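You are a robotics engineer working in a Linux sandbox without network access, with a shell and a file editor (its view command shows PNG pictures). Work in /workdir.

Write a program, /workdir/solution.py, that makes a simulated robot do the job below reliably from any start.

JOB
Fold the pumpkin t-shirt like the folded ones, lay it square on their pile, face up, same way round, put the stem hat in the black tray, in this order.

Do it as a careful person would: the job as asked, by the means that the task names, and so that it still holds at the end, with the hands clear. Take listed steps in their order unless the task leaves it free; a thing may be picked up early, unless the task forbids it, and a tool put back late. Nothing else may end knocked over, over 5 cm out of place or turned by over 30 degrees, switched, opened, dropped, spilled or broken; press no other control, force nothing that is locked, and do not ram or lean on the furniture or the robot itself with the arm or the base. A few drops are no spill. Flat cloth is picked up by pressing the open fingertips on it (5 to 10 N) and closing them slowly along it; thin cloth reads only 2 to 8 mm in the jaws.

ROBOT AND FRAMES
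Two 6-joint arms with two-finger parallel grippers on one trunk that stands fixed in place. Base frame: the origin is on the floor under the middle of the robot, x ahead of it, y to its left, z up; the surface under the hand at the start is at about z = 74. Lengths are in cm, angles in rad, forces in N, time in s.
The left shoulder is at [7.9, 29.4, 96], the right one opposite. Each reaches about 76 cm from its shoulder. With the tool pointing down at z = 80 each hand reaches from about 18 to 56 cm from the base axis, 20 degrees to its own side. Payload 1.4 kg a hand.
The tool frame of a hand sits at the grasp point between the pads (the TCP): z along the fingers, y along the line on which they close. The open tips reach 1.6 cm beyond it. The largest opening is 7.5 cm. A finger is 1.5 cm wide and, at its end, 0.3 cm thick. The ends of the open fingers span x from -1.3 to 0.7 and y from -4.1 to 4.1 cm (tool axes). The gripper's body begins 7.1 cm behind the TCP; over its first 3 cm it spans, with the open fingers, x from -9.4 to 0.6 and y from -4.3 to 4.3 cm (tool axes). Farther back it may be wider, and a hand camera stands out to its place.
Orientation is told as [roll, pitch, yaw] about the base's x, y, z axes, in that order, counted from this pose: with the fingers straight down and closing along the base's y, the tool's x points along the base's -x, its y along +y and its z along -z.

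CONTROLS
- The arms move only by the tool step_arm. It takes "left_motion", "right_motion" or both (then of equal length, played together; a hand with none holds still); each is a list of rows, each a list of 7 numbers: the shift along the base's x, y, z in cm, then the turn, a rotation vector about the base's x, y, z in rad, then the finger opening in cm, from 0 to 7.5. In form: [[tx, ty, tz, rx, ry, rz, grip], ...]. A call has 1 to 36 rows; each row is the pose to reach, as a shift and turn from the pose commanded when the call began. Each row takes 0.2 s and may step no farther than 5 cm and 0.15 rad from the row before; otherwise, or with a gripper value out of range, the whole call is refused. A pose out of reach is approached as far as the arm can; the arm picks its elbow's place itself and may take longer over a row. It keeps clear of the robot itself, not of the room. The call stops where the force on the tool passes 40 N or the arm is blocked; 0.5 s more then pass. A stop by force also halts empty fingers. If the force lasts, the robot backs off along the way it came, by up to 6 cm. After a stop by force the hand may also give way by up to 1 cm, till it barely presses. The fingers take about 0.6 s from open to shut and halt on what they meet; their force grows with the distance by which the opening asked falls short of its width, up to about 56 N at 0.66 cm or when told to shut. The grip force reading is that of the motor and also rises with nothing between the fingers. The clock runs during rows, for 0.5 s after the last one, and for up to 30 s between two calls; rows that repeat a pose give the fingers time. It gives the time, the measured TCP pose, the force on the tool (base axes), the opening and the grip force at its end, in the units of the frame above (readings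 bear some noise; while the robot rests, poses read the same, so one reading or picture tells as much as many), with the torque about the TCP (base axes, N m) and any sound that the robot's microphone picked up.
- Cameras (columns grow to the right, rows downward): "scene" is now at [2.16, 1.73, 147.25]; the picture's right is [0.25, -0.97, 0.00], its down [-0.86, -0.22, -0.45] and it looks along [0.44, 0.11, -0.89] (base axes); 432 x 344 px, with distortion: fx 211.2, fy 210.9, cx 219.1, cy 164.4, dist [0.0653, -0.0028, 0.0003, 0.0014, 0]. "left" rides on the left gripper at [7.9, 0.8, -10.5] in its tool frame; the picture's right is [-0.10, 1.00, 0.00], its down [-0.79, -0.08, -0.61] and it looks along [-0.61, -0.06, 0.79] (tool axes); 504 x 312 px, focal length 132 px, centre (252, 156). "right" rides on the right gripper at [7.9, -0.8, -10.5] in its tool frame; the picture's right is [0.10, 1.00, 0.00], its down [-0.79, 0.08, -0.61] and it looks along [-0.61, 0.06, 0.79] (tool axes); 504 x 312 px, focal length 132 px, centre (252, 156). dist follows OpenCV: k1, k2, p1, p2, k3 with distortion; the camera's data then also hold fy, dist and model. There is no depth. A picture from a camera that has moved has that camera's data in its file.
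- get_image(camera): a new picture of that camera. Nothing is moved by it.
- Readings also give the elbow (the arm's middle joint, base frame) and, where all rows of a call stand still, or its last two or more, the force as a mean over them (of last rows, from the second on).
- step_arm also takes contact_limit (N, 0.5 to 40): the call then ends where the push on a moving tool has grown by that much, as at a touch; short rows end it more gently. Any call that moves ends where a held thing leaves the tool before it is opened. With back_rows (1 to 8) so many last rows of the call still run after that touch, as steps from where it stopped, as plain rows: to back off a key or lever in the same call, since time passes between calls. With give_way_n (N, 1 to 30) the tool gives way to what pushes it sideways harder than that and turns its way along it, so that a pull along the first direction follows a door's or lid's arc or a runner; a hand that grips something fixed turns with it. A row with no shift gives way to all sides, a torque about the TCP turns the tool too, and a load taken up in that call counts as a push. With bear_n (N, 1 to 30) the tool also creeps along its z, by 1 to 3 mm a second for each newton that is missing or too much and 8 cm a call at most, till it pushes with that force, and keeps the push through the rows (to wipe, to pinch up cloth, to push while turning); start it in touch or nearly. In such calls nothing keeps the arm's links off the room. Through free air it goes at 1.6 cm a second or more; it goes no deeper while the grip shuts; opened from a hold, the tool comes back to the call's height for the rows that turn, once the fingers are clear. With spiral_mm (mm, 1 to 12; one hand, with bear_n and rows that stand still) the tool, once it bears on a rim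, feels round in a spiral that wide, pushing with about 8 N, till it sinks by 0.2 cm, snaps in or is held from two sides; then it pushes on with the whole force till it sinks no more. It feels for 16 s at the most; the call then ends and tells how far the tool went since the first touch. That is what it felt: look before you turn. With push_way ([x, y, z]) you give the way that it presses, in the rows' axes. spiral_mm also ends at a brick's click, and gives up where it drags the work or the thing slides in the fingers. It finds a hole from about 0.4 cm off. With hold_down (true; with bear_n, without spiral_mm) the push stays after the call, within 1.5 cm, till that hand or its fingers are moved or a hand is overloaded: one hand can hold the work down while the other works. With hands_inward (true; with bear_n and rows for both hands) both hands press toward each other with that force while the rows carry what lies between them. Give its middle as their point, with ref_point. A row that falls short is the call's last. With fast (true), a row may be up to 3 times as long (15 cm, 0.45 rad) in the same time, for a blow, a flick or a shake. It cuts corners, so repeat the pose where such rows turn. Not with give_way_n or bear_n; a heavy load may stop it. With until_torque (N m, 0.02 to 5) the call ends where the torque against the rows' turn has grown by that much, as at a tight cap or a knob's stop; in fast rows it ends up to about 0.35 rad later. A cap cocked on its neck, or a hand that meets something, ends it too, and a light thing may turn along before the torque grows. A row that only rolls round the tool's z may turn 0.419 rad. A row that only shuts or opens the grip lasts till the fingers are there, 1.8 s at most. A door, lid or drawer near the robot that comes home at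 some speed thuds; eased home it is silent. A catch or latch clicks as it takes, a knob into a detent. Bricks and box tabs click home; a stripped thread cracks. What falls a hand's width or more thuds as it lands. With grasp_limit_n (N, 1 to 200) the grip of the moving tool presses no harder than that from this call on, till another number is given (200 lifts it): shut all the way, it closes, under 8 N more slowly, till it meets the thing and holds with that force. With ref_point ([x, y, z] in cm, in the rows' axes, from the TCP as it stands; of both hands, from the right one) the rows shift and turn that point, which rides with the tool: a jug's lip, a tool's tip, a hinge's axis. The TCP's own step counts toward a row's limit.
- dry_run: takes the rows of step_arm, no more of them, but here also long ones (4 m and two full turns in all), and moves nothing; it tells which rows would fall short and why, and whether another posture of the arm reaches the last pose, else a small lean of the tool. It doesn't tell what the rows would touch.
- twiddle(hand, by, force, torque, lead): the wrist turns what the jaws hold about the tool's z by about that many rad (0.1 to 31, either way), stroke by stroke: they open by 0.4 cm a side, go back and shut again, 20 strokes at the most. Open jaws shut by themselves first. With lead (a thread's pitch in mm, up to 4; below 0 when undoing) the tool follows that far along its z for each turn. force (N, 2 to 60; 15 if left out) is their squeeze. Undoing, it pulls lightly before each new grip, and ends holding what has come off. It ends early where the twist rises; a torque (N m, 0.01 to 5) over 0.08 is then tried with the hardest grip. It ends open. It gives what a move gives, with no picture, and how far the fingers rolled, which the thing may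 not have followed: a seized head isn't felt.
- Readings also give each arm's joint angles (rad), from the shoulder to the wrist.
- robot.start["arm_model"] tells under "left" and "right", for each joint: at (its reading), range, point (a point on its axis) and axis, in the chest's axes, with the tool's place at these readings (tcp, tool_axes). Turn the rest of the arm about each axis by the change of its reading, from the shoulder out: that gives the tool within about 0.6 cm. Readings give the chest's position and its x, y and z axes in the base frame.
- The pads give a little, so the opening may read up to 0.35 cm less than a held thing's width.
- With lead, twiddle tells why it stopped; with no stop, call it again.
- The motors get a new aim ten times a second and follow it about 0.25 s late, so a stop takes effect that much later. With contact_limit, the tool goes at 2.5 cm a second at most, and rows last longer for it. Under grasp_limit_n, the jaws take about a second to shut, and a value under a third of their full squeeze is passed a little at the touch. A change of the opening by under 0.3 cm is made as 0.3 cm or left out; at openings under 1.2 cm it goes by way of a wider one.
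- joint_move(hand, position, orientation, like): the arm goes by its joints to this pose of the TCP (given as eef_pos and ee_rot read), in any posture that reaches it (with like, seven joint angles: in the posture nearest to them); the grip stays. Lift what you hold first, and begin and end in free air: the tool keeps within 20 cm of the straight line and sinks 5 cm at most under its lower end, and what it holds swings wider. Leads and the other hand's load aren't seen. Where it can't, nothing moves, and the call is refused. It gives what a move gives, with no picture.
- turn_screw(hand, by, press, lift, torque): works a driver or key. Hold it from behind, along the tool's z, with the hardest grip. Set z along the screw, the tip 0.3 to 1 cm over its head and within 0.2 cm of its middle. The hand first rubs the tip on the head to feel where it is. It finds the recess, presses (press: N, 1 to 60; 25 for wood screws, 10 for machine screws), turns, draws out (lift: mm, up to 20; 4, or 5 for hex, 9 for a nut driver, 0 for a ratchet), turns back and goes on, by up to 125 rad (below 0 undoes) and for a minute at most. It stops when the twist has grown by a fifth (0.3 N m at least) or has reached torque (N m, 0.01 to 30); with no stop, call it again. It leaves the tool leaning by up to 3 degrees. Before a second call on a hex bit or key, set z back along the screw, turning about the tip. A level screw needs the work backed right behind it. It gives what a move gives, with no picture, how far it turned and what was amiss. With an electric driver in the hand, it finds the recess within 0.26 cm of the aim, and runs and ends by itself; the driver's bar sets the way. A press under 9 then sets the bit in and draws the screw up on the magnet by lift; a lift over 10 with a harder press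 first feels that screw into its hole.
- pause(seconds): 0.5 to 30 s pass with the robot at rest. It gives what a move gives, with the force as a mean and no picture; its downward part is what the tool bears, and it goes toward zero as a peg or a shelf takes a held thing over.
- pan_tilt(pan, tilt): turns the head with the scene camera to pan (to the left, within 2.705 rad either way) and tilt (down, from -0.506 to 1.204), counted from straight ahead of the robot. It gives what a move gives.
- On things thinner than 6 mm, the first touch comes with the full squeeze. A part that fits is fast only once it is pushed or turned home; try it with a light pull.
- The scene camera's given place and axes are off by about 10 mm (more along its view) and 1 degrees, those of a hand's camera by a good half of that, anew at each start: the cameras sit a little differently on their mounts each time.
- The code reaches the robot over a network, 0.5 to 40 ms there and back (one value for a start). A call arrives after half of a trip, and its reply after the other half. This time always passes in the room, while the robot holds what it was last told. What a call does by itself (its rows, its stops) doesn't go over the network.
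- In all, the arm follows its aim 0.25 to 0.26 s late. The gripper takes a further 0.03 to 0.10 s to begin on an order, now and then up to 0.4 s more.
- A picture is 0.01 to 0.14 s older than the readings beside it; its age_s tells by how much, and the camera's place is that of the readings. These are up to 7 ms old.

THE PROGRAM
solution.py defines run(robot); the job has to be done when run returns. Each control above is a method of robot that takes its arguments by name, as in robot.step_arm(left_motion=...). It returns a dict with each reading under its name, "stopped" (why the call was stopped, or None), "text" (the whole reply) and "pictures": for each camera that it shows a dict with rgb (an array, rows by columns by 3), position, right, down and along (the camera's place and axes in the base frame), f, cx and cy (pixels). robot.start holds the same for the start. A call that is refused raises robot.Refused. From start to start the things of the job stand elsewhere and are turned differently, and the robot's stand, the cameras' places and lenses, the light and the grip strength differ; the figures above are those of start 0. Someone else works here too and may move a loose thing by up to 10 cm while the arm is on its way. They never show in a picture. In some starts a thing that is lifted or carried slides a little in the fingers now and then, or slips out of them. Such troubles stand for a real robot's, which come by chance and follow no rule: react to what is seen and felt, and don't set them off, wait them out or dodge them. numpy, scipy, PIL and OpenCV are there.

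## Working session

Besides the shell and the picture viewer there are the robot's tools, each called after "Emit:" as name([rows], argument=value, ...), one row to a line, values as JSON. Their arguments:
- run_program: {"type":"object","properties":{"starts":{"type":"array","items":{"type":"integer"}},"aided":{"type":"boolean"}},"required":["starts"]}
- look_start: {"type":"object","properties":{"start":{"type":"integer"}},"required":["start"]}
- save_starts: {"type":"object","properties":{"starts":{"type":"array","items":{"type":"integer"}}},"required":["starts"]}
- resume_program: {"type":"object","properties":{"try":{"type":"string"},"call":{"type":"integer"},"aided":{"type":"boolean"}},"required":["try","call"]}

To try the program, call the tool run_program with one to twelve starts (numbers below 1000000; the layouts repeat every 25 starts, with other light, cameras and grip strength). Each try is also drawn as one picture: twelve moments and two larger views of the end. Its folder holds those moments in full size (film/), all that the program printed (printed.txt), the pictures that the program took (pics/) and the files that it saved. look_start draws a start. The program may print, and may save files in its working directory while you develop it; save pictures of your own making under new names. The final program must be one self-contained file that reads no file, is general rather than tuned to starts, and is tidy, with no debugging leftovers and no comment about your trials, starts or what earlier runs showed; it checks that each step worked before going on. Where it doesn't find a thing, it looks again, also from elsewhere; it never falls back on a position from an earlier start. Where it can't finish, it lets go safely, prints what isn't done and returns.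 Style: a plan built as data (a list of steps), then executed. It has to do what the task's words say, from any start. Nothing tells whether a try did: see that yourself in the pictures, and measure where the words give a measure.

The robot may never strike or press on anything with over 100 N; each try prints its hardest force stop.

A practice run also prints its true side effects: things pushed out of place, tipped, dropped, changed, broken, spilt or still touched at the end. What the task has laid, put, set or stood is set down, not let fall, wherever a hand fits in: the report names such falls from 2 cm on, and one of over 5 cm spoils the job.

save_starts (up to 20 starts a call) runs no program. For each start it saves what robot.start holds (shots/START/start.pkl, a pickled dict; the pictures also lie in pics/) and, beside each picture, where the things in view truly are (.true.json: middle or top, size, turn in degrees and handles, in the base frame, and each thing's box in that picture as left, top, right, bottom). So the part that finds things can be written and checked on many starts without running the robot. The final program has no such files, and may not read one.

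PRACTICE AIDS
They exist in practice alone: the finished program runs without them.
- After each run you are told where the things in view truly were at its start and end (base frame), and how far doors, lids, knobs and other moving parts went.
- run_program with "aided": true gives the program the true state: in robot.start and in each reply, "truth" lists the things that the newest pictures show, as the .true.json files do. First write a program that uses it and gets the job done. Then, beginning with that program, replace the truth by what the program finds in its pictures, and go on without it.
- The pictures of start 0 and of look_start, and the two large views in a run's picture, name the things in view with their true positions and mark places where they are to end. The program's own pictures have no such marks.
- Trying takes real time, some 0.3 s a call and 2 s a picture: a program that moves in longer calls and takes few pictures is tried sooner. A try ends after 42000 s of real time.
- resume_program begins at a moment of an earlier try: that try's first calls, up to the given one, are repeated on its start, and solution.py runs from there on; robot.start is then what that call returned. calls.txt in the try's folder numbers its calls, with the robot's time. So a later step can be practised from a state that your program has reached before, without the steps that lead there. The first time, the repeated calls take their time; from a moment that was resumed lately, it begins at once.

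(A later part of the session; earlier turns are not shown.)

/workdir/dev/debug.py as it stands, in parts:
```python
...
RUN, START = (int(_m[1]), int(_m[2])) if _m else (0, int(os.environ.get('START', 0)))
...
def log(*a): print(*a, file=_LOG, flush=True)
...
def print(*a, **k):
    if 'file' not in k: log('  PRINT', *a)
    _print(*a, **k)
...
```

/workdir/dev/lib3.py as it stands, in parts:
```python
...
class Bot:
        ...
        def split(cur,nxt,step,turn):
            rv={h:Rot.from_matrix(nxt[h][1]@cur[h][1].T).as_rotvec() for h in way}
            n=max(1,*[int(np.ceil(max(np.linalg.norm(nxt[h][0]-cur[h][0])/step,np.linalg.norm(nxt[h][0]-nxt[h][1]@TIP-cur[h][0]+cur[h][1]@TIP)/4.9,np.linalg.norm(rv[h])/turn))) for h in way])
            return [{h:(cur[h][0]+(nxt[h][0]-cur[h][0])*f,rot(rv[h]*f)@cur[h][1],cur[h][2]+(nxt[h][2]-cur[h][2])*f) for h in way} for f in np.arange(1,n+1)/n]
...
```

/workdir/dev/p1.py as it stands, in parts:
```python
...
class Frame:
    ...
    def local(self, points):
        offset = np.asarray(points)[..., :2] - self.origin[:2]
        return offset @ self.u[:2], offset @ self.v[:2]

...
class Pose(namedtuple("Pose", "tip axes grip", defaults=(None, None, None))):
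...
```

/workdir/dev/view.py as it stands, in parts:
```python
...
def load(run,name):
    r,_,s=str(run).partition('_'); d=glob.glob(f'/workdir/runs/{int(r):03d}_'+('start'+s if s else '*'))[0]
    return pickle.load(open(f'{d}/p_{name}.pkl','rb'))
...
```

```bash
cd /workdir/dev; cat b5.py; echo ------; cat b1.py; echo ------; cat b6.py; echo -----; cat b7.py; ls /workdir/runs | tail -30
```

```text
# b5.py RUN..: hem's sideways travel: read (mean of hands) vs true; drift at release; gaps
from view import *
import re
num=lambda t:np.array(re.findall(r'-?\d+\.?\d*',t),float); A=[]
for run in sys.argv[1:]:
  for d in sorted(glob.glob(f'/workdir/runs/{int(run):03d}_start*')):
    s=d.split('start')[-1]; txt=open(d+'/log.txt').read(); sec=txt.split('== 7 ')[1].split('\n== ')[0]
    if len(re.findall('take_edge',sec))!=1: continue
    P=lambda t:[num(x) for x in re.findall(r'pic \w+ (.*)',t)]
    p0=P(sec)[0]; held=P(sec[:sec.index(' release ')])[-1]; aft=P(sec)[-1]
    sh={h:num(re.findall(r'pinch_up.* %s\[(.*?)\]\[.*?\] F\S*.*? o0\.'%h,sec)[-1]) for h in 'lr'}
    l,r=map(num,re.findall(r'carry l\[(.*?)\].* r\[(.*?)\]',sec)[-1])
    mid=lambda p:(p[1]+p[4])/2; w=lambda p:p[4]-p[1]
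    tl,tr=l[1]-sh['l'][1],r[1]-sh['r'][1]; true=mid(held)-mid(p0)
    row=[p0[13],tl,tr,true,true-(tl+tr)/2,mid(aft)-mid(held),w(held)-w(p0),w(aft)-w(held),l[1]-r[1]-sh['l'][1]+sh['r'][1],aft[13]-held[13],l[0]-r[0],held[3]-held[0],aft[3]-aft[0],(aft[0]+aft[3])/2-aft[12]]
    A.append(row); print(run,f'{s:>3}','y%3.0f L%5.1f R%5.1f true%5.1f err%5.1f | drift%5.1f | stretch true%5.1f after%5.1f read%5.1f nape%5.1f | dx read%5.1f true%5.1f after%5.1f | short%5.1f'%tuple(row))
A=np.array(A); print(A.mean(0).round(2)); print(A.std(0).round(2))
X=np.c_[A[:,1:3],A[:,0]-17,np.ones(len(A))]
for y in (A[:,3],A[:,3]+A[:,5]): c=np.linalg.lstsq(X,y,rcond=None)[0]; print(c.round(2),(y-X@c).std().round(2))
------
# b1.py RUN starts [K]: strip's far half, packet, turned packet, laid shirt; all with the collar up
from view import *
run=sys.argv[1]; k=float(os.environ.get('K',9)); ims=[]
names=os.environ.get('N','7s0,7s1,10s0,S13').split(',')
for s in sys.argv[2].split(','):
    for name in names:
        try: p,r,_=load(f'{run}_{s}',name)
        except Exception: ims.append(np.zeros_like(ims[-1])); continue
        T=[t for t in r['truth'] if t['name']=='pumpkin t-shirt'][0]; n=np.array(T['neck']); c=np.array(T['centre'])
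        strip=name=='7s0'
        if strip: c=n+(c-n)/np.linalg.norm((c-n)[:2])*18.5
        hx=21 if strip else 13; kk=k*13/hx
        x=(c[0]-hx,c[0]+hx); y=(c[1]-13,c[1]+13)
        z=79.8 if name.endswith('13') or name.startswith('13') else 75.
        X,Y=np.meshgrid(np.linspace(x[1],x[0],int(26*k)),np.linspace(y[1],y[0],int(26*kk)),indexing='ij')
        P=np.stack([X,Y,0*X+z],-1)
        import p1 as Q
        cc,rr=Q.project(p,P); im=cv2.remap(p['rgb'][...,::-1].copy(),cc.astype('f4'),rr.astype('f4'),cv2.INTER_CUBIC)
        im=cv2.convertScaleAbs(im,alpha=235/np.percentile(im[...,2],90))
        if n[0]<c[0]: im=np.ascontiguousarray(im[::-1,::-1])
        cv2.putText(im,f'{s}/{name}',(2,12),0,.45,(0,255,255),1); ims.append(im)
rows=[np.hstack(ims[i:i+len(names)]) for i in range(0,len(ims),len(names))]
cols=int(os.environ.get('C',2))
while len(rows)%cols: rows.append(np.zeros_like(rows[0]))
cv2.imwrite('/workdir/v/o.png',np.vstack([np.hstack(rows[i:i+cols]) for i in range(0,len(rows),cols)]))
------
# b6.py RUN..: side folds: floor offset at the pinch, true height of the held tip, where the tip ends
from view import *
import re, p1 as Q
num=lambda t:np.array([float(x) for x in re.findall(r'-?\d+\.?\d*',t)]); A=[]
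for run in sys.argv[1:]:
  for d in sorted(glob.glob(f'/workdir/runs/{int(run):03d}_start*')):
    s=d.split('start')[-1]; txt=open(d+'/log.txt').read()
    if int(run)==32 and int(s) in (300,304,306,308,309,310): continue
    u=num(re.findall(r'pic 0s0 (.*)',txt)[0]); u=u[12:14]-(u[0:2]+u[3:5])/2; u/=np.linalg.norm(u)
    for st in (2,4):
        sec=txt[txt.index(f'== {st} '):txt.index(f'== {st+1} ')]; sd=1 if st==2 else -1; v=-sd*np.array([-u[1],u[0]]); k=6 if st==2 else 9
        P=[num(x) for x in re.findall(r'pic \d+\w\d+ (.*)',sec)]; a=P[0]; Pa=[num(x) for x in re.findall(r'pic \d+\w\d+ (.*)',sec[sec.index(' swing '):])]
        h,pos,_,_,o=re.findall(r'pinch_up ([lr])\[(.*?)\]\[(.*?)\] F\[(.*?)\] o([\d.]+)',sec[:sec.index(' swing ')])[-1]; pos=num(pos); hand={'l':'left','r':'right'}[h]
        sw=num(re.findall(r'swing [lr]\[(.*?)\]',sec)[0]); hw=[float(x)-(24.05 if st==2 else 18) for x in re.findall(r'hem_width ([\d.]+)',sec)]
        off=pos[2]-Q.table_reading(hand,pos); g=Pa[0]
        row=[st+(h=='r'),int(s)%25,float(o),off,sw[2]-Q.table_reading(hand,sw),g[k+2]-74,(sw-pos)[:2]@v,(g[k:k+2]-a[k:k+2])@v,(g[k:k+2]-a[k:k+2])@u,(g[12:14]-a[12:14])@v,hw[0],(Pa[-3][k:k+2]-Pa[-3][12:14])@v,(Pa[-1][k:k+2]-Pa[-1][12:14])@v,int(s)]
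        A.append(row)
A=np.array(A); np.save('/tmp/b6.npy',A)
for kind in (2,4,5):
    B=A[A[:,0]==kind]; B=B[np.argsort(B[:,3])]; print('kind',kind,'lay  o   off zread ztrue Tread Ttrue Utrue neck excess held lying')
    for b in B: print('%4d'%b[-1],'%3d'%b[1],' '.join('%5.2f'%x if i==0 else '%5.1f'%x for i,x in enumerate(b[2:-1])))
    print('mean    ',' '.join('%5.1f'%x for x in B[:,2:-1].mean(0))); print('sd      ',' '.join('%5.1f'%x for x in B[:,2:-1].std(0)))
-----
from view import *
import p1 as Q
from scipy.spatial.transform import Rotation
ims=[]
for rs,h in (('34_37','l'),('34_38','l'),('34_43','l'),('34_46','l'),('34_46','r'),('37_401','l'),('37_406','r'),('37_429','l'),('37_429','r'),('37_19','l'),('37_406','l'),('37_423','l')):
    p,r,last=load(rs,f'1{h}0'); hand={'l':'left','r':'right'}[h]
    axes=Rotation.from_euler('xyz',last[hand+'_ee_rot']).as_matrix()@Q.POINTING_DOWN; pose=Q.Pose(np.array(last[hand+'_eef_pos'])+axes@Q.TIP,axes,last[hand+'_opening'])
    c=np.stack(Q.project(p,pose.finger_tips()),1); m=c.mean(0).astype(int)
    im=cv2.resize(p['rgb'][m[1]-30:m[1]+35,m[0]-55:m[0]+55,::-1],None,fx=3.5,fy=3.5,interpolation=cv2.INTER_CUBIC)
    for q in c: cv2.circle(im,tuple(((q-m+[55,30])*3.5).astype(int)),3,(255,255,0),-1)
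    cv2.putText(im,rs+h,(2,12),0,.45,(0,255,255),1); ims.append(im)
cv2.imwrite('/workdir/v/o.png',tile(ims,4))
035_start410
035_start412
035_start414
035_start416
035_start418
035_start420
036_start401
036_start403
036_start405
036_start407
036_start409
036_start411
036_start413
036_start417
036_start419
036_start421
036_start423
036_start429
037_start12
037_start17
037_start19
037_start21
037_start401
037_start404
037_start406
037_start407
037_start419
037_start423
037_start429
037_start454
run 31 started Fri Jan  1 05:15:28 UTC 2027
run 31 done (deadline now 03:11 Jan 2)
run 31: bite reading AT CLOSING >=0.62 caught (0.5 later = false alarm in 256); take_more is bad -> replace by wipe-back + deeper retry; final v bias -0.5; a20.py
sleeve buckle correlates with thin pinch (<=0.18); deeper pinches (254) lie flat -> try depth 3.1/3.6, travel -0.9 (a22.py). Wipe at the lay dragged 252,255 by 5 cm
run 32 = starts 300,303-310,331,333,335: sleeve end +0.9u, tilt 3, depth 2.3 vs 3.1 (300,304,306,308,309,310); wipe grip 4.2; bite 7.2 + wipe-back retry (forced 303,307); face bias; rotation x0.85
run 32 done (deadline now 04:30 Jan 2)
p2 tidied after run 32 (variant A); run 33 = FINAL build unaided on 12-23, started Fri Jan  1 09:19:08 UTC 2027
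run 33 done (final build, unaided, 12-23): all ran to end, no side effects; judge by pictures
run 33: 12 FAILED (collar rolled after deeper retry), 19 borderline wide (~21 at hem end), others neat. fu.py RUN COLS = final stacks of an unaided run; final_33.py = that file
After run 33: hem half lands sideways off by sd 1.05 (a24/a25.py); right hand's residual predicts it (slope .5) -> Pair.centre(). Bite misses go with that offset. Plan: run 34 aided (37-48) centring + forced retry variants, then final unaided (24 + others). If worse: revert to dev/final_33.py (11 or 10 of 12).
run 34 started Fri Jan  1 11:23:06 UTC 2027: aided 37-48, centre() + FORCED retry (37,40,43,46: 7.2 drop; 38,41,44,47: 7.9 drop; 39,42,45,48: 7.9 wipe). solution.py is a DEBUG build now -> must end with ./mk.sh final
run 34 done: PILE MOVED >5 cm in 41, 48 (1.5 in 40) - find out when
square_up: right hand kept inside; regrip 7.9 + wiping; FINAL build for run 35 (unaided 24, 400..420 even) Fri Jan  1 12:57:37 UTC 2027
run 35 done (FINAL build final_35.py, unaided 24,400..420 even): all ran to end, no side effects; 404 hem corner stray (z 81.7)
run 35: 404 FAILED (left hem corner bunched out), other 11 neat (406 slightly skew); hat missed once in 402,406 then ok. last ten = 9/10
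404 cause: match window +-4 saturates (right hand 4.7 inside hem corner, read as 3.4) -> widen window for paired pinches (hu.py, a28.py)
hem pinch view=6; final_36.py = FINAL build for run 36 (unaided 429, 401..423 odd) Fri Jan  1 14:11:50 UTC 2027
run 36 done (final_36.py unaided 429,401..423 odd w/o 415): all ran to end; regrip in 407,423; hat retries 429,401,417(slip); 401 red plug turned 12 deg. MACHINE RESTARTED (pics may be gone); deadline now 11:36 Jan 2
run 36 judged from film.png (eu.py): 423, 429 FAILED (hem half sticks out 2-3 cm); 401,407,419 borderline. Hem corners' spread S grows from ~6.5 to 9-14 during handling -> investigate (a29.py)
context reset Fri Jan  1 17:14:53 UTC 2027: analysing hem-half offset from pictures (p_*.pkl of aided runs)
run 37 (aided DEBUG build, diagnosis of hard starts; b1.py stages viewer, b2.py side-fold table, b3.py shoulders) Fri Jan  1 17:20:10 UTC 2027
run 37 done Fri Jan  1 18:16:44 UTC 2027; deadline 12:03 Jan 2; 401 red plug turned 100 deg
run 37 findings: mount_error None in 12% (hand's shadow behind tips) -> bad pinches, lumps, plug touched: look from higher + retry. Layout 4: right hand truly 3 cm high at swing's end -> over-fold. Hem travel = mean of hands' read travel +0.33 (sd .29); scene cam sees collar between hands (7s3/7s4) -> scene-based centring (b8.py)
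```

```bash
cd /workdir/dev; python3 b5.py 37; cat view.py | head -60; N=7s0,7s5,10s0,S13 K=8.5 python3 b1.py 37 429,404,454,401,423,407,419,17
```

```text
37  12 y 17 L  1.7 R -0.6 true  0.8 err  0.2 | drift  0.6 | stretch true  0.6 after -1.3 read  2.3 nape  0.0 | dx read -1.2 true -0.9 after -2.0 | short -4.5
37  17 y 14 L -2.2 R -4.1 true -2.7 err  0.5 | drift  0.4 | stretch true -0.1 after  0.2 read  1.9 nape  0.0 | dx read  0.5 true  0.4 after  1.7 | short -4.6
37  19 y 25 L  0.5 R -1.2 true -0.0 err  0.3 | drift  0.4 | stretch true -0.3 after -0.7 read  1.7 nape  0.0 | dx read  1.8 true  1.7 after  0.6 | short -4.4
37  21 y 20 L  0.4 R -1.6 true  0.0 err  0.6 | drift  0.2 | stretch true  0.4 after -1.0 read  2.0 nape  0.0 | dx read -0.4 true -0.5 after -0.8 | short -4.5
37 401 y 25 L -1.8 R -3.4 true -2.2 err  0.4 | drift -2.1 | stretch true  0.6 after -1.1 read  1.6 nape  0.0 | dx read  1.8 true  2.9 after  1.3 | short -2.8
37 404 y  8 L -2.7 R -4.8 true -3.6 err  0.2 | drift -0.2 | stretch true  0.9 after  0.0 read  2.1 nape  0.0 | dx read  0.7 true  1.6 after  2.4 | short -5.6
37 406 y 18 L  0.7 R -1.2 true -0.2 err  0.0 | drift -0.1 | stretch true -0.3 after -0.6 read  1.9 nape -0.2 | dx read  1.7 true  1.4 after  0.3 | short -3.3
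37 407 y 23 L  0.5 R -1.4 true  0.1 err  0.6 | drift  0.1 | stretch true  0.4 after -1.2 read  1.9 nape  0.0 | dx read  1.7 true  1.0 after  0.3 | short -4.1
37 419 y 25 L -0.4 R -2.4 true -1.2 err  0.2 | drift  0.0 | stretch true  0.4 after -0.8 read  2.0 nape  0.0 | dx read  1.2 true  0.9 after  0.1 | short -4.6
37 423 y 18 L -0.5 R -2.1 true -0.7 err  0.6 | drift  0.0 | stretch true -0.1 after  0.0 read  1.6 nape  0.0 | dx read  0.7 true  0.9 after  0.3 | short -4.7
37 429 y  9 L -2.5 R -4.4 true -3.1 err  0.3 | drift -0.9 | stretch true  0.4 after -0.1 read  1.9 nape  0.0 | dx read -1.1 true -1.1 after  1.2 | short -3.9
37 454 y  8 L -2.5 R -4.6 true -4.1 err -0.5 | drift -0.3 | stretch true  0.3 after  0.8 read  2.1 nape  0.0 | dx read  0.3 true  0.9 after  2.7 | short -4.1
[17.54 -0.73 -2.65 -1.41  0.28 -0.17  0.27 -0.48  1.92 -0.02  0.64  0.77
  0.68 -4.25]
[6.19 1.47 1.46 1.57 0.29 0.69 0.37 0.63 0.2  0.06 1.04 1.1  1.25 0.68]
[0.05 0.98 0.01 1.21] 0.25
[ 1.08  0.28 -0.03 -0.01] 0.62
import numpy as np, cv2, pickle, sys, glob, os
def project(p,P):
    d=np.asarray(P,float)-p['position']; z=d@p['along']; x=d@p['right']/z; y=d@p['down']/z
    if 'dist' in p:
        k1,k2,p1,p2,k3=p['dist']; r=x*x+y*y; s=1+k1*r+k2*r*r+k3*r**3
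        x,y=x*s+2*p1*x*y+p2*(r+2*x*x),y*s+p1*(r+2*y*y)+2*p2*x*y
    u=p['cx']+p['f']*x; v=p['cy']+p.get('fy',p['f'])*y
    return np.where(z>0,u,-1),np.where(z>0,v,-1)
def top(p,z=74.3,x=(12,72),y=(-42,52),s=8,grid=True):
    X,Y=np.meshgrid(np.arange(x[1],x[0],-1/s),np.arange(y[1],y[0],-1/s),indexing='ij')
    u,v=project(p,np.stack([X,Y,np.full_like(X,z)],-1))
    im=cv2.remap(np.ascontiguousarray(p['rgb'][:,:,::-1]),u.astype('f4'),v.astype('f4'),cv2.INTER_CUBIC)
    if grid:
        for a in range(int(np.ceil(x[0]/10))*10,x[1],10):
            cv2.putText(im,str(a),(0,int((x[1]-a)*s)+4),0,.4,(255,255,255),1)
            for b in range(int(np.ceil(y[0]/10))*10,y[1],10):
                cv2.drawMarker(im,(int((y[1]-b)*s),int((x[1]-a)*s)),(255,255,255),0,5)
                cv2.putText(im,str(b),(int((y[1]-b)*s)-8,10),0,.4,(255,255,255),1)
    return im
def tile(ims,n):
    h=max(i.shape[0] for i in ims); w=max(i.shape[1] for i in ims)
    ims=[cv2.copyMakeBorder(i,0,h-i.shape[0]+2,0,w-i.shape[1]+2,0) for i in ims]
    while len(ims)%n: ims.append(np.zeros_like(ims[0]))
    return np.vstack([np.hstack(ims[i:i+n]) for i in range(0,len(ims),n)])
def load(run,name):
    r,_,s=str(run).partition('_'); d=glob.glob(f'/workdir/runs/{int(r):03d}_'+('start'+s if s else '*'))[0]
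    return pickle.load(open(f'{d}/p_{name}.pkl','rb'))
if __name__=='__main__':
    # view.py run cols name[:t] ...   (t: top view)
    run=sys.argv[1]; ims=[]
    for n in sys.argv[3:]:
        name,*o=n.split(':'); p,r,_=load(run,name)
        if o and o[0]=='t':
            im=top(p,z=float(o[1]) if len(o)>1 else 74.3,s=5.4)
            for t in r.get('truth',[]):
                if t['name']=='pumpkin t-shirt':
                    for c in t['own_corners']+[t['neck']]: cv2.circle(im,(int((52-c[1])*5.4),int((72-c[0])*5.4)),2,(255,0,0),-1)
        elif o and o[0]=='z': im=cv2.resize(p['rgb'][60:216,126:378,::-1],None,fx=2,fy=2,interpolation=cv2.INTER_CUBIC)
        else: im=np.ascontiguousarray(p['rgb'][:,:,::-1])
        im=cv2.convertScaleAbs(im,alpha=1.25)
        cv2.putText(im,name,(20,im.shape[0]-8),0,.6,(0,255,255),1); ims.append(im)
    cv2.imwrite('/workdir/v/o.png',tile(ims,int(sys.argv[2])))
```

View /workdir/v/o.png

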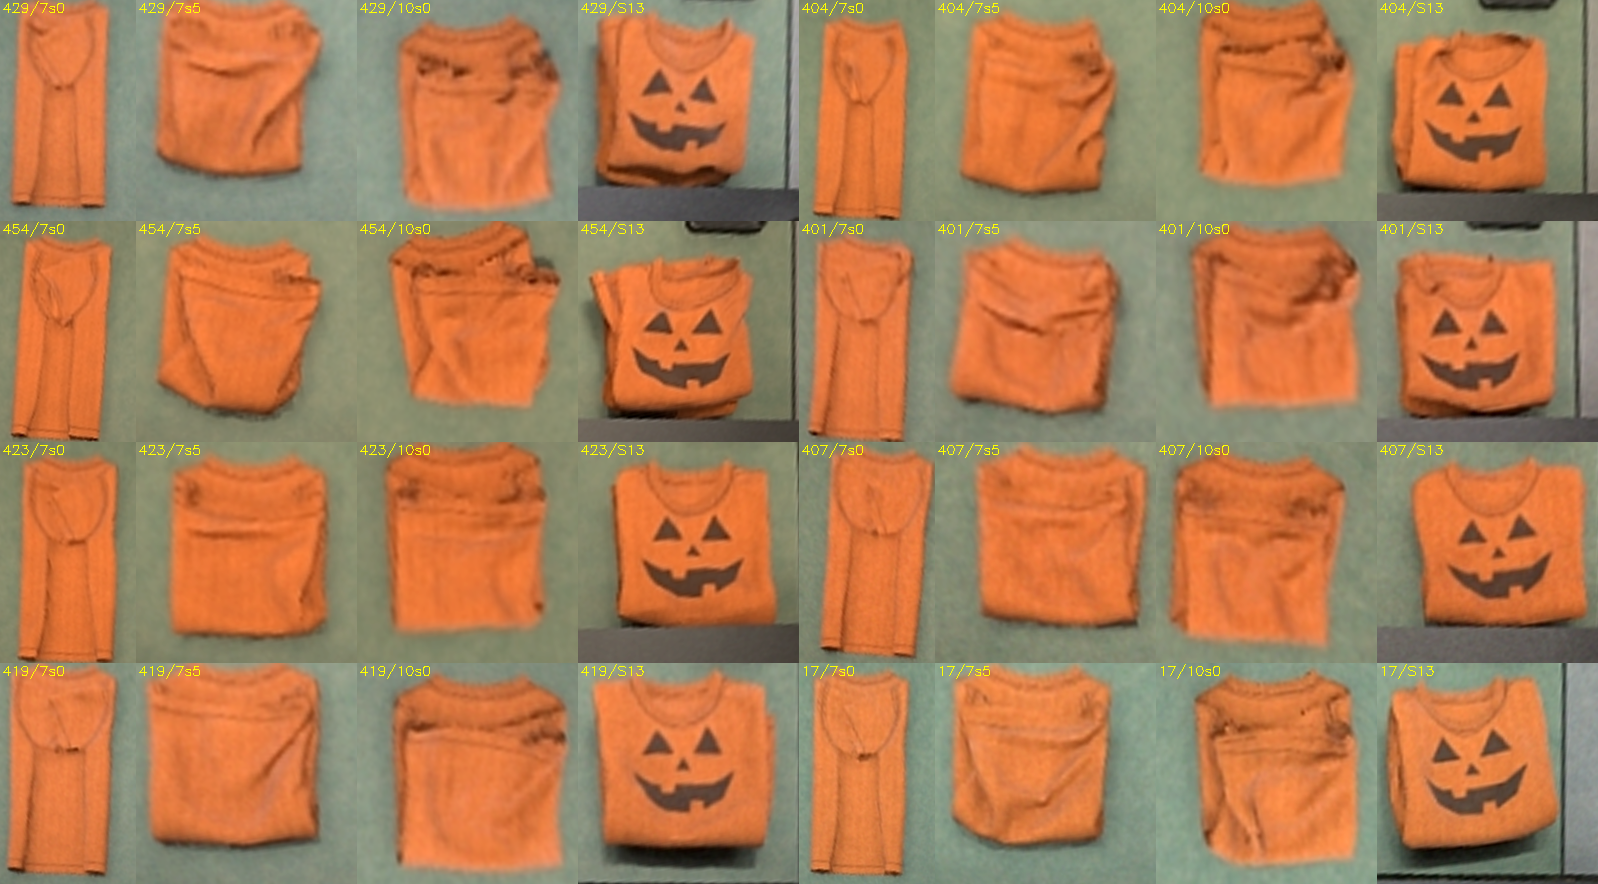

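```bash
cd /workdir/dev; cat > b9.py <<'EOF'
# b9.py RUN..: cross fold: error of the hem's sideways place, as run and as dead reckoning would have it
from view import *
import re, p1 as Q
num=lambda t:np.array(re.findall(r'-?\d+\.?\d*',t),float); A=[]
def rich(v):
    if isinstance(v,tuple) and v and isinstance(v[0],str) and v[0]=='@':
        if v[1]=='Pose': return Q.Pose(**v[2])
        o=object.__new__(getattr(Q,v[1])); vars(o).update(rich(v[2])); return o
    return {k:rich(x) for k,x in v.items()} if isinstance(v,dict) else v
for run in sys.argv[1:]:
  for d in sorted(glob.glob(f'/workdir/runs/{int(run):03d}_start*')):
    s=d.split('start')[-1]; txt=open(d+'/log.txt').read()
    if '== 7 ' not in txt: continue
    sec=txt.split('== 7 ')[1].split('\n== ')[0]
    if len(re.findall('take_edge',sec))!=1: continue
    st=rich(pickle.load(open(d+'/state7.pkl','rb'))); F=st['shirt']; u,v=F.local(st['cloth'].outline)
    side=lambda a,b:(v[(a<u)&(u<b)].max(),v[(a<u)&(u<b)].min())
    vh=np.mean(side(-5,3)); 
    e=np.array([side(a,a+1) for a in range(29,35)]).mean(0); vs=e.mean(); ws=e[0]-e[1]; wh=-np.diff(side(-5,3))[0]
    P=lambda t:[num(x) for x in re.findall(r'pic \w+ (.*)',t)]
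    p0=P(sec)[0]; held=P(sec[:sec.index(' release ')])[-1]; aft=P(sec)[-1]
    sh={h:num(re.findall(r'pinch_up.* %s\[(.*?)\]\[.*?\] F\S*.*? o0\.'%h,sec)[-1]) for h in 'lr'}
    l,r=map(num,re.findall(r'carry l\[(.*?)\].* r\[(.*?)\]',sec)[-1])
    V=F.v[:2]; U=F.u[:2]; mid=lambda p:(p[0:2]+p[3:5])/2
    tl,tr=(l-sh['l'])[:2]@V,(r-sh['r'])[:2]@V; true=(mid(held)-mid(p0))@V; drift=(mid(aft)-mid(held))@V
    slide=(held[12:14]-p0[12:14]); want=vs-vh+slide@V
    cen=re.findall(r'> centre (.*)',sec); 
    row=[int(s)%25,p0[13],F.deg,wh,ws,vh,vs,slide@U,slide@V,tl,tr,true,true-want,drift,true+drift-want,true-(tl+tr)/2-slide@V]
    A.append(row+[int(run),int(s)]); print(run,f'{s:>3}','L%2d y%3.0f deg%5.1f wh%5.1f ws%5.1f vh%5.1f vs%5.1f | slide u%5.1f v%5.1f | L%5.1f R%5.1f true%5.1f | ERR%5.1f drift%5.1f after%5.1f | DR%5.1f'%tuple(row),*cen)
A=np.array(A); np.save('/tmp/b9.npy',A); np.set_printoptions(linewidth=200,suppress=True); print(A.mean(0).round(2)); print(A.std(0).round(2))
EOF
python3 b9.py 31 32 34 37
```

```text
31 250 L 0 y 19 deg -1.2 wh 17.8 ws 17.5 vh  0.0 vs  0.0 | slide u-18.6 v -0.6 | L -0.4 R -1.9 true -0.6 | ERR -0.0 drift  0.0 after -0.0 | DR  1.1
31 252 L 2 y 16 deg  2.3 wh 17.6 ws 18.4 vh  0.1 vs  0.1 | slide u-18.2 v  0.7 | L  1.2 R -1.1 true  0.7 | ERR  0.0 drift  0.2 after  0.3 | DR -0.1
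31 253 L 3 y  9 deg  0.2 wh 17.8 ws 19.0 vh  0.1 vs  0.0 | slide u-16.6 v -0.3 | L -0.8 R -3.5 true -1.9 | ERR -1.5 drift  0.2 after -1.3 | DR  0.7
31 254 L 4 y  9 deg -2.8 wh 17.9 ws 17.3 vh -0.0 vs  0.0 | slide u-21.6 v -1.2 | L -0.9 R -3.3 true -1.7 | ERR -0.6 drift -1.1 after -1.7 | DR  1.6
31 255 L 5 y 20 deg -2.0 wh 18.8 ws 18.9 vh -0.0 vs -0.0 | slide u-19.5 v -0.9 | L  0.0 R -1.9 true -0.8 | ERR  0.0 drift  0.4 after  0.4 | DR  1.0
31 256 L 6 y 18 deg -5.1 wh 18.4 ws 19.1 vh -0.0 vs -0.1 | slide u-18.6 v  0.2 | L  1.2 R -0.5 true  0.9 | ERR  0.7 drift  0.1 after  0.8 | DR  0.2
31 258 L 8 y 16 deg  4.0 wh 17.8 ws 18.0 vh -0.1 vs -0.0 | slide u-19.0 v -0.9 | L  0.1 R -1.8 true -0.4 | ERR  0.4 drift  0.0 after  0.5 | DR  1.3
31 259 L 9 y 25 deg -4.5 wh 17.1 ws 17.9 vh  0.0 vs -0.1 | slide u-21.0 v -0.1 | L -0.5 R -2.6 true -1.2 | ERR -1.0 drift -0.8 after -1.9 | DR  0.4
31 260 L10 y 14 deg -1.3 wh 18.1 ws 18.6 vh -0.1 vs -0.0 | slide u-18.6 v -0.9 | L  0.1 R -1.6 true -0.4 | ERR  0.5 drift  0.3 after  0.8 | DR  1.3
31 281 L 6 y 19 deg -2.8 wh 18.8 ws 18.5 vh  0.1 vs -0.0 | slide u-17.3 v  1.9 | L  1.9 R -0.4 true  0.4 | ERR -1.4 drift  0.6 after -0.8 | DR -2.3
31 283 L 8 y 16 deg  2.0 wh 17.6 ws 17.8 vh -0.1 vs -0.0 | slide u-19.7 v -2.0 | L -1.3 R -3.5 true -1.9 | ERR -0.0 drift -0.0 after -0.0 | DR  2.5
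31 285 L10 y 14 deg -1.2 wh 17.3 ws 17.8 vh  0.0 vs -0.0 | slide u-20.0 v -0.8 | L -1.6 R -3.1 true -2.1 | ERR -1.2 drift -0.2 after -1.4 | DR  1.1
32 300 L 0 y 18 deg -0.6 wh 18.5 ws 19.6 vh -0.1 vs -0.1 | slide u-17.5 v  0.5 | L  2.9 R  0.7 true  1.9 | ERR  1.4 drift  0.5 after  1.9 | DR -0.5
32 303 L 3 y  8 deg  0.8 wh 17.3 ws 19.0 vh -0.1 vs  0.0 | slide u-14.9 v -0.6 | L -0.8 R -3.2 true -2.1 | ERR -1.6 drift  0.3 after -1.3 | DR  0.5
32 304 L 4 y  9 deg -5.4 wh 16.3 ws 16.0 vh  0.2 vs -0.2 | slide u-21.6 v -3.2 | L -3.6 R -5.9 true -4.6 | ERR -1.1 drift -0.5 after -1.5 | DR  3.3
32 305 L 5 y 21 deg -2.4 wh 18.3 ws 18.6 vh  0.1 vs  0.0 | slide u-19.2 v -1.2 | L -0.3 R -2.3 true -0.9 | ERR  0.4 drift  0.3 after  0.7 | DR  1.6
32 306 L 6 y 17 deg -6.7 wh 17.5 ws 18.3 vh -0.0 vs -0.0 | slide u-17.2 v  2.0 | L  2.5 R  0.7 true  1.9 | ERR -0.2 drift  0.6 after  0.5 | DR -1.7
32 307 L 7 y 22 deg -3.9 wh 17.8 ws 19.1 vh -0.1 vs -0.1 | slide u-17.2 v  1.9 | L  3.1 R  0.7 true  2.5 | ERR  0.6 drift -0.4 after  0.2 | DR -1.3
32 308 L 8 y 17 deg  4.3 wh 17.6 ws 17.1 vh  0.0 vs -0.0 | slide u-18.9 v -1.7 | L -2.0 R -4.4 true -2.7 | ERR -1.0 drift  0.2 after -0.9 | DR  2.1
32 309 L 9 y 25 deg -0.5 wh 16.0 ws 17.2 vh  0.2 vs -0.1 | slide u-19.1 v -0.7 | L -1.3 R -3.6 true -1.8 | ERR -0.9 drift  0.2 after -0.6 | DR  1.3
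32 310 L10 y 14 deg -1.5 wh 17.3 ws 16.4 vh -0.1 vs -0.0 | slide u-17.8 v -0.5 | L -1.5 R -3.6 true -2.3 | ERR -2.0 drift -0.1 after -2.0 | DR  0.7
32 331 L 6 y 19 deg -5.1 wh 18.3 ws 19.9 vh -0.0 vs  0.0 | slide u-19.0 v  0.3 | L  2.5 R  0.5 true  2.1 | ERR  1.8 drift -0.0 after  1.8 | DR  0.3
32 333 L 8 y 17 deg  2.4 wh 18.6 ws 18.3 vh  0.2 vs  0.0 | slide u-18.5 v -3.1 | L -2.2 R -4.2 true -2.7 | ERR  0.5 drift  0.0 after  0.6 | DR  3.6
32 335 L10 y 13 deg -2.7 wh 17.8 ws 18.0 vh -0.0 vs -0.0 | slide u-19.1 v -0.8 | L -1.0 R -2.6 true -1.3 | ERR -0.6 drift  0.3 after -0.2 | DR  1.2
34  37 L12 y 14 deg -3.8 wh 18.1 ws 19.4 vh  0.0 vs -0.0 | slide u-19.2 v  0.4 | L  1.7 R -0.3 true  1.3 | ERR  1.0 drift  0.0 after  1.0 | DR  0.2 -0.15
34  38 L13 y 13 deg -1.1 wh 17.8 ws 18.1 vh  0.0 vs -0.1 | slide u-18.8 v  0.2 | L  1.0 R -1.0 true -0.1 | ERR -0.3 drift  0.1 after -0.2 | DR -0.3 -0.21
34  39 L14 y 15 deg  0.4 wh 17.8 ws 18.2 vh -0.1 vs -0.0 | slide u-17.0 v -1.1 | L -1.0 R -3.1 true -1.9 | ERR -0.9 drift  0.3 after -0.6 | DR  1.2 0.46
34  40 L15 y 25 deg -0.7 wh 18.3 ws 17.4 vh  0.0 vs -0.0 | slide u-18.3 v  1.7 | L  1.8 R -0.6 true  0.9 | ERR -0.7 drift -0.2 after -0.9 | DR -1.4 1.5
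34  41 L16 y 16 deg  2.4 wh 17.8 ws 18.9 vh -0.0 vs -0.0 | slide u-17.5 v -0.9 | L -1.3 R -2.9 true -1.6 | ERR -0.7 drift  0.3 after -0.4 | DR  1.4 -1.11
34  42 L17 y 15 deg -2.9 wh 17.8 ws 18.5 vh -0.1 vs -0.0 | slide u-18.4 v -1.2 | L -0.9 R -3.0 true -1.2 | ERR  0.0 drift  0.1 after  0.1 | DR  2.0 -0.41
34  43 L18 y 26 deg  2.0 wh 18.6 ws 18.7 vh -0.1 vs -0.1 | slide u-16.0 v  1.3 | L  1.5 R -1.1 true  1.2 | ERR -0.1 drift  0.6 after  0.5 | DR -0.3 0.48
34  44 L19 y 26 deg  2.0 wh 17.8 ws 19.4 vh  0.0 vs -0.0 | slide u-18.1 v -0.9 | L -1.1 R -2.6 true -1.5 | ERR -0.5 drift -0.4 after -0.9 | DR  1.3 -1.09
34  45 L20 y  9 deg -2.0 wh 18.3 ws 18.4 vh -0.0 vs -0.0 | slide u-17.7 v  0.2 | L  0.2 R -1.7 true -0.1 | ERR -0.3 drift  0.2 after -0.1 | DR  0.5 -0.2
34  46 L21 y 20 deg -2.9 wh 18.0 ws 18.9 vh -0.0 vs  0.1 | slide u-18.0 v  0.0 | L  1.4 R -0.3 true  0.9 | ERR  0.8 drift  0.0 after  0.8 | DR  0.4 -0.49
34  47 L22 y 15 deg -3.9 wh 17.1 ws 18.2 vh  0.1 vs -0.0 | slide u-17.7 v  1.0 | L  1.9 R -0.3 true  1.3 | ERR  0.5 drift  0.7 after  1.2 | DR -0.4 0.19
34  48 L23 y 18 deg -2.3 wh 18.9 ws 18.8 vh  0.1 vs  0.1 | slide u-18.8 v -0.6 | L -0.5 R -2.4 true -1.5 | ERR -0.8 drift  0.2 after -0.6 | DR  0.6 -0.04
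37  12 L12 y 17 deg  2.0 wh 17.8 ws 18.6 vh -0.0 vs -0.1 | slide u-18.1 v  0.0 | L  1.4 R -1.0 true  0.4 | ERR  0.4 drift  0.4 after  0.9 | DR  0.2 -0.09
37  17 L17 y 14 deg -1.6 wh 17.6 ws 18.1 vh  0.0 vs  0.0 | slide u-18.4 v -1.7 | L -1.9 R -3.8 true -2.3 | ERR -0.6 drift  0.5 after -0.1 | DR  2.3 -0.34
37  19 L19 y 25 deg -1.3 wh 18.6 ws 18.7 vh -0.1 vs  0.0 | slide u-18.4 v -0.2 | L  0.8 R -1.0 true  0.2 | ERR  0.4 drift  0.4 after  0.8 | DR  0.6 -0.68
37  21 L21 y 20 deg -2.2 wh 17.8 ws 19.5 vh -0.1 vs -0.0 | slide u-17.6 v  0.7 | L  0.8 R -1.1 true  0.5 | ERR -0.3 drift  0.3 after  0.0 | DR -0.0 -1.32
37 401 L 1 y 25 deg -2.9 wh 18.1 ws 18.0 vh  0.1 vs  0.0 | slide u-20.3 v -1.5 | L -1.4 R -3.1 true -1.7 | ERR -0.1 drift -1.9 after -2.0 | DR  2.1 -0.7
37 404 L 4 y  8 deg -3.2 wh 16.8 ws 16.1 vh -0.0 vs  0.1 | slide u-21.1 v -1.8 | L -2.3 R -4.5 true -3.1 | ERR -1.4 drift -0.1 after -1.5 | DR  2.1 0.23
37 406 L 6 y 18 deg -7.2 wh 18.3 ws 19.7 vh  0.1 vs -0.0 | slide u-18.6 v  1.3 | L  1.9 R  0.2 true  1.3 | ERR  0.2 drift  0.3 after  0.5 | DR -1.0 -0.94
37 407 L 7 y 23 deg -4.7 wh 18.3 ws 19.4 vh  0.0 vs -0.0 | slide u-17.7 v  0.2 | L  1.4 R -0.4 true  1.2 | ERR  1.1 drift  0.3 after  1.4 | DR  0.5 -0.13
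37 419 L19 y 25 deg -1.9 wh 19.1 ws 19.9 vh  0.1 vs -0.0 | slide u-18.3 v  0.0 | L -0.1 R -2.1 true -0.8 | ERR -0.7 drift  0.1 after -0.6 | DR  0.3 -0.59
37 423 L23 y 18 deg -1.2 wh 18.0 ws 18.0 vh  0.2 vs  0.0 | slide u-17.9 v  0.3 | L -0.3 R -1.9 true -0.5 | ERR -0.7 drift  0.1 after -0.6 | DR  0.3 0.41
37 429 L 4 y  9 deg -1.8 wh 17.8 ws 17.1 vh -0.0 vs  0.0 | slide u-21.6 v -1.7 | L -2.3 R -4.2 true -2.8 | ERR -1.2 drift -0.7 after -1.9 | DR  2.1 -0.81
37 454 L 4 y  8 deg -4.0 wh 16.9 ws 16.6 vh -0.0 vs  0.0 | slide u-21.5 v -1.7 | L -2.1 R -4.2 true -3.4 | ERR -1.8 drift -0.1 after -1.8 | DR  1.4 -0.13
[ 10.29  17.03  -1.59  17.87  18.31   0.01  -0.02 -18.62  -0.37  -0.04  -2.06  -0.67  -0.28   0.06  -0.21   0.75  33.5  225.4 ]
[  6.63   5.22   2.63   0.62   0.94   0.08   0.06   1.42   1.18   1.58   1.59   1.62   0.84   0.47   1.03   1.2    2.29 143.22]
```

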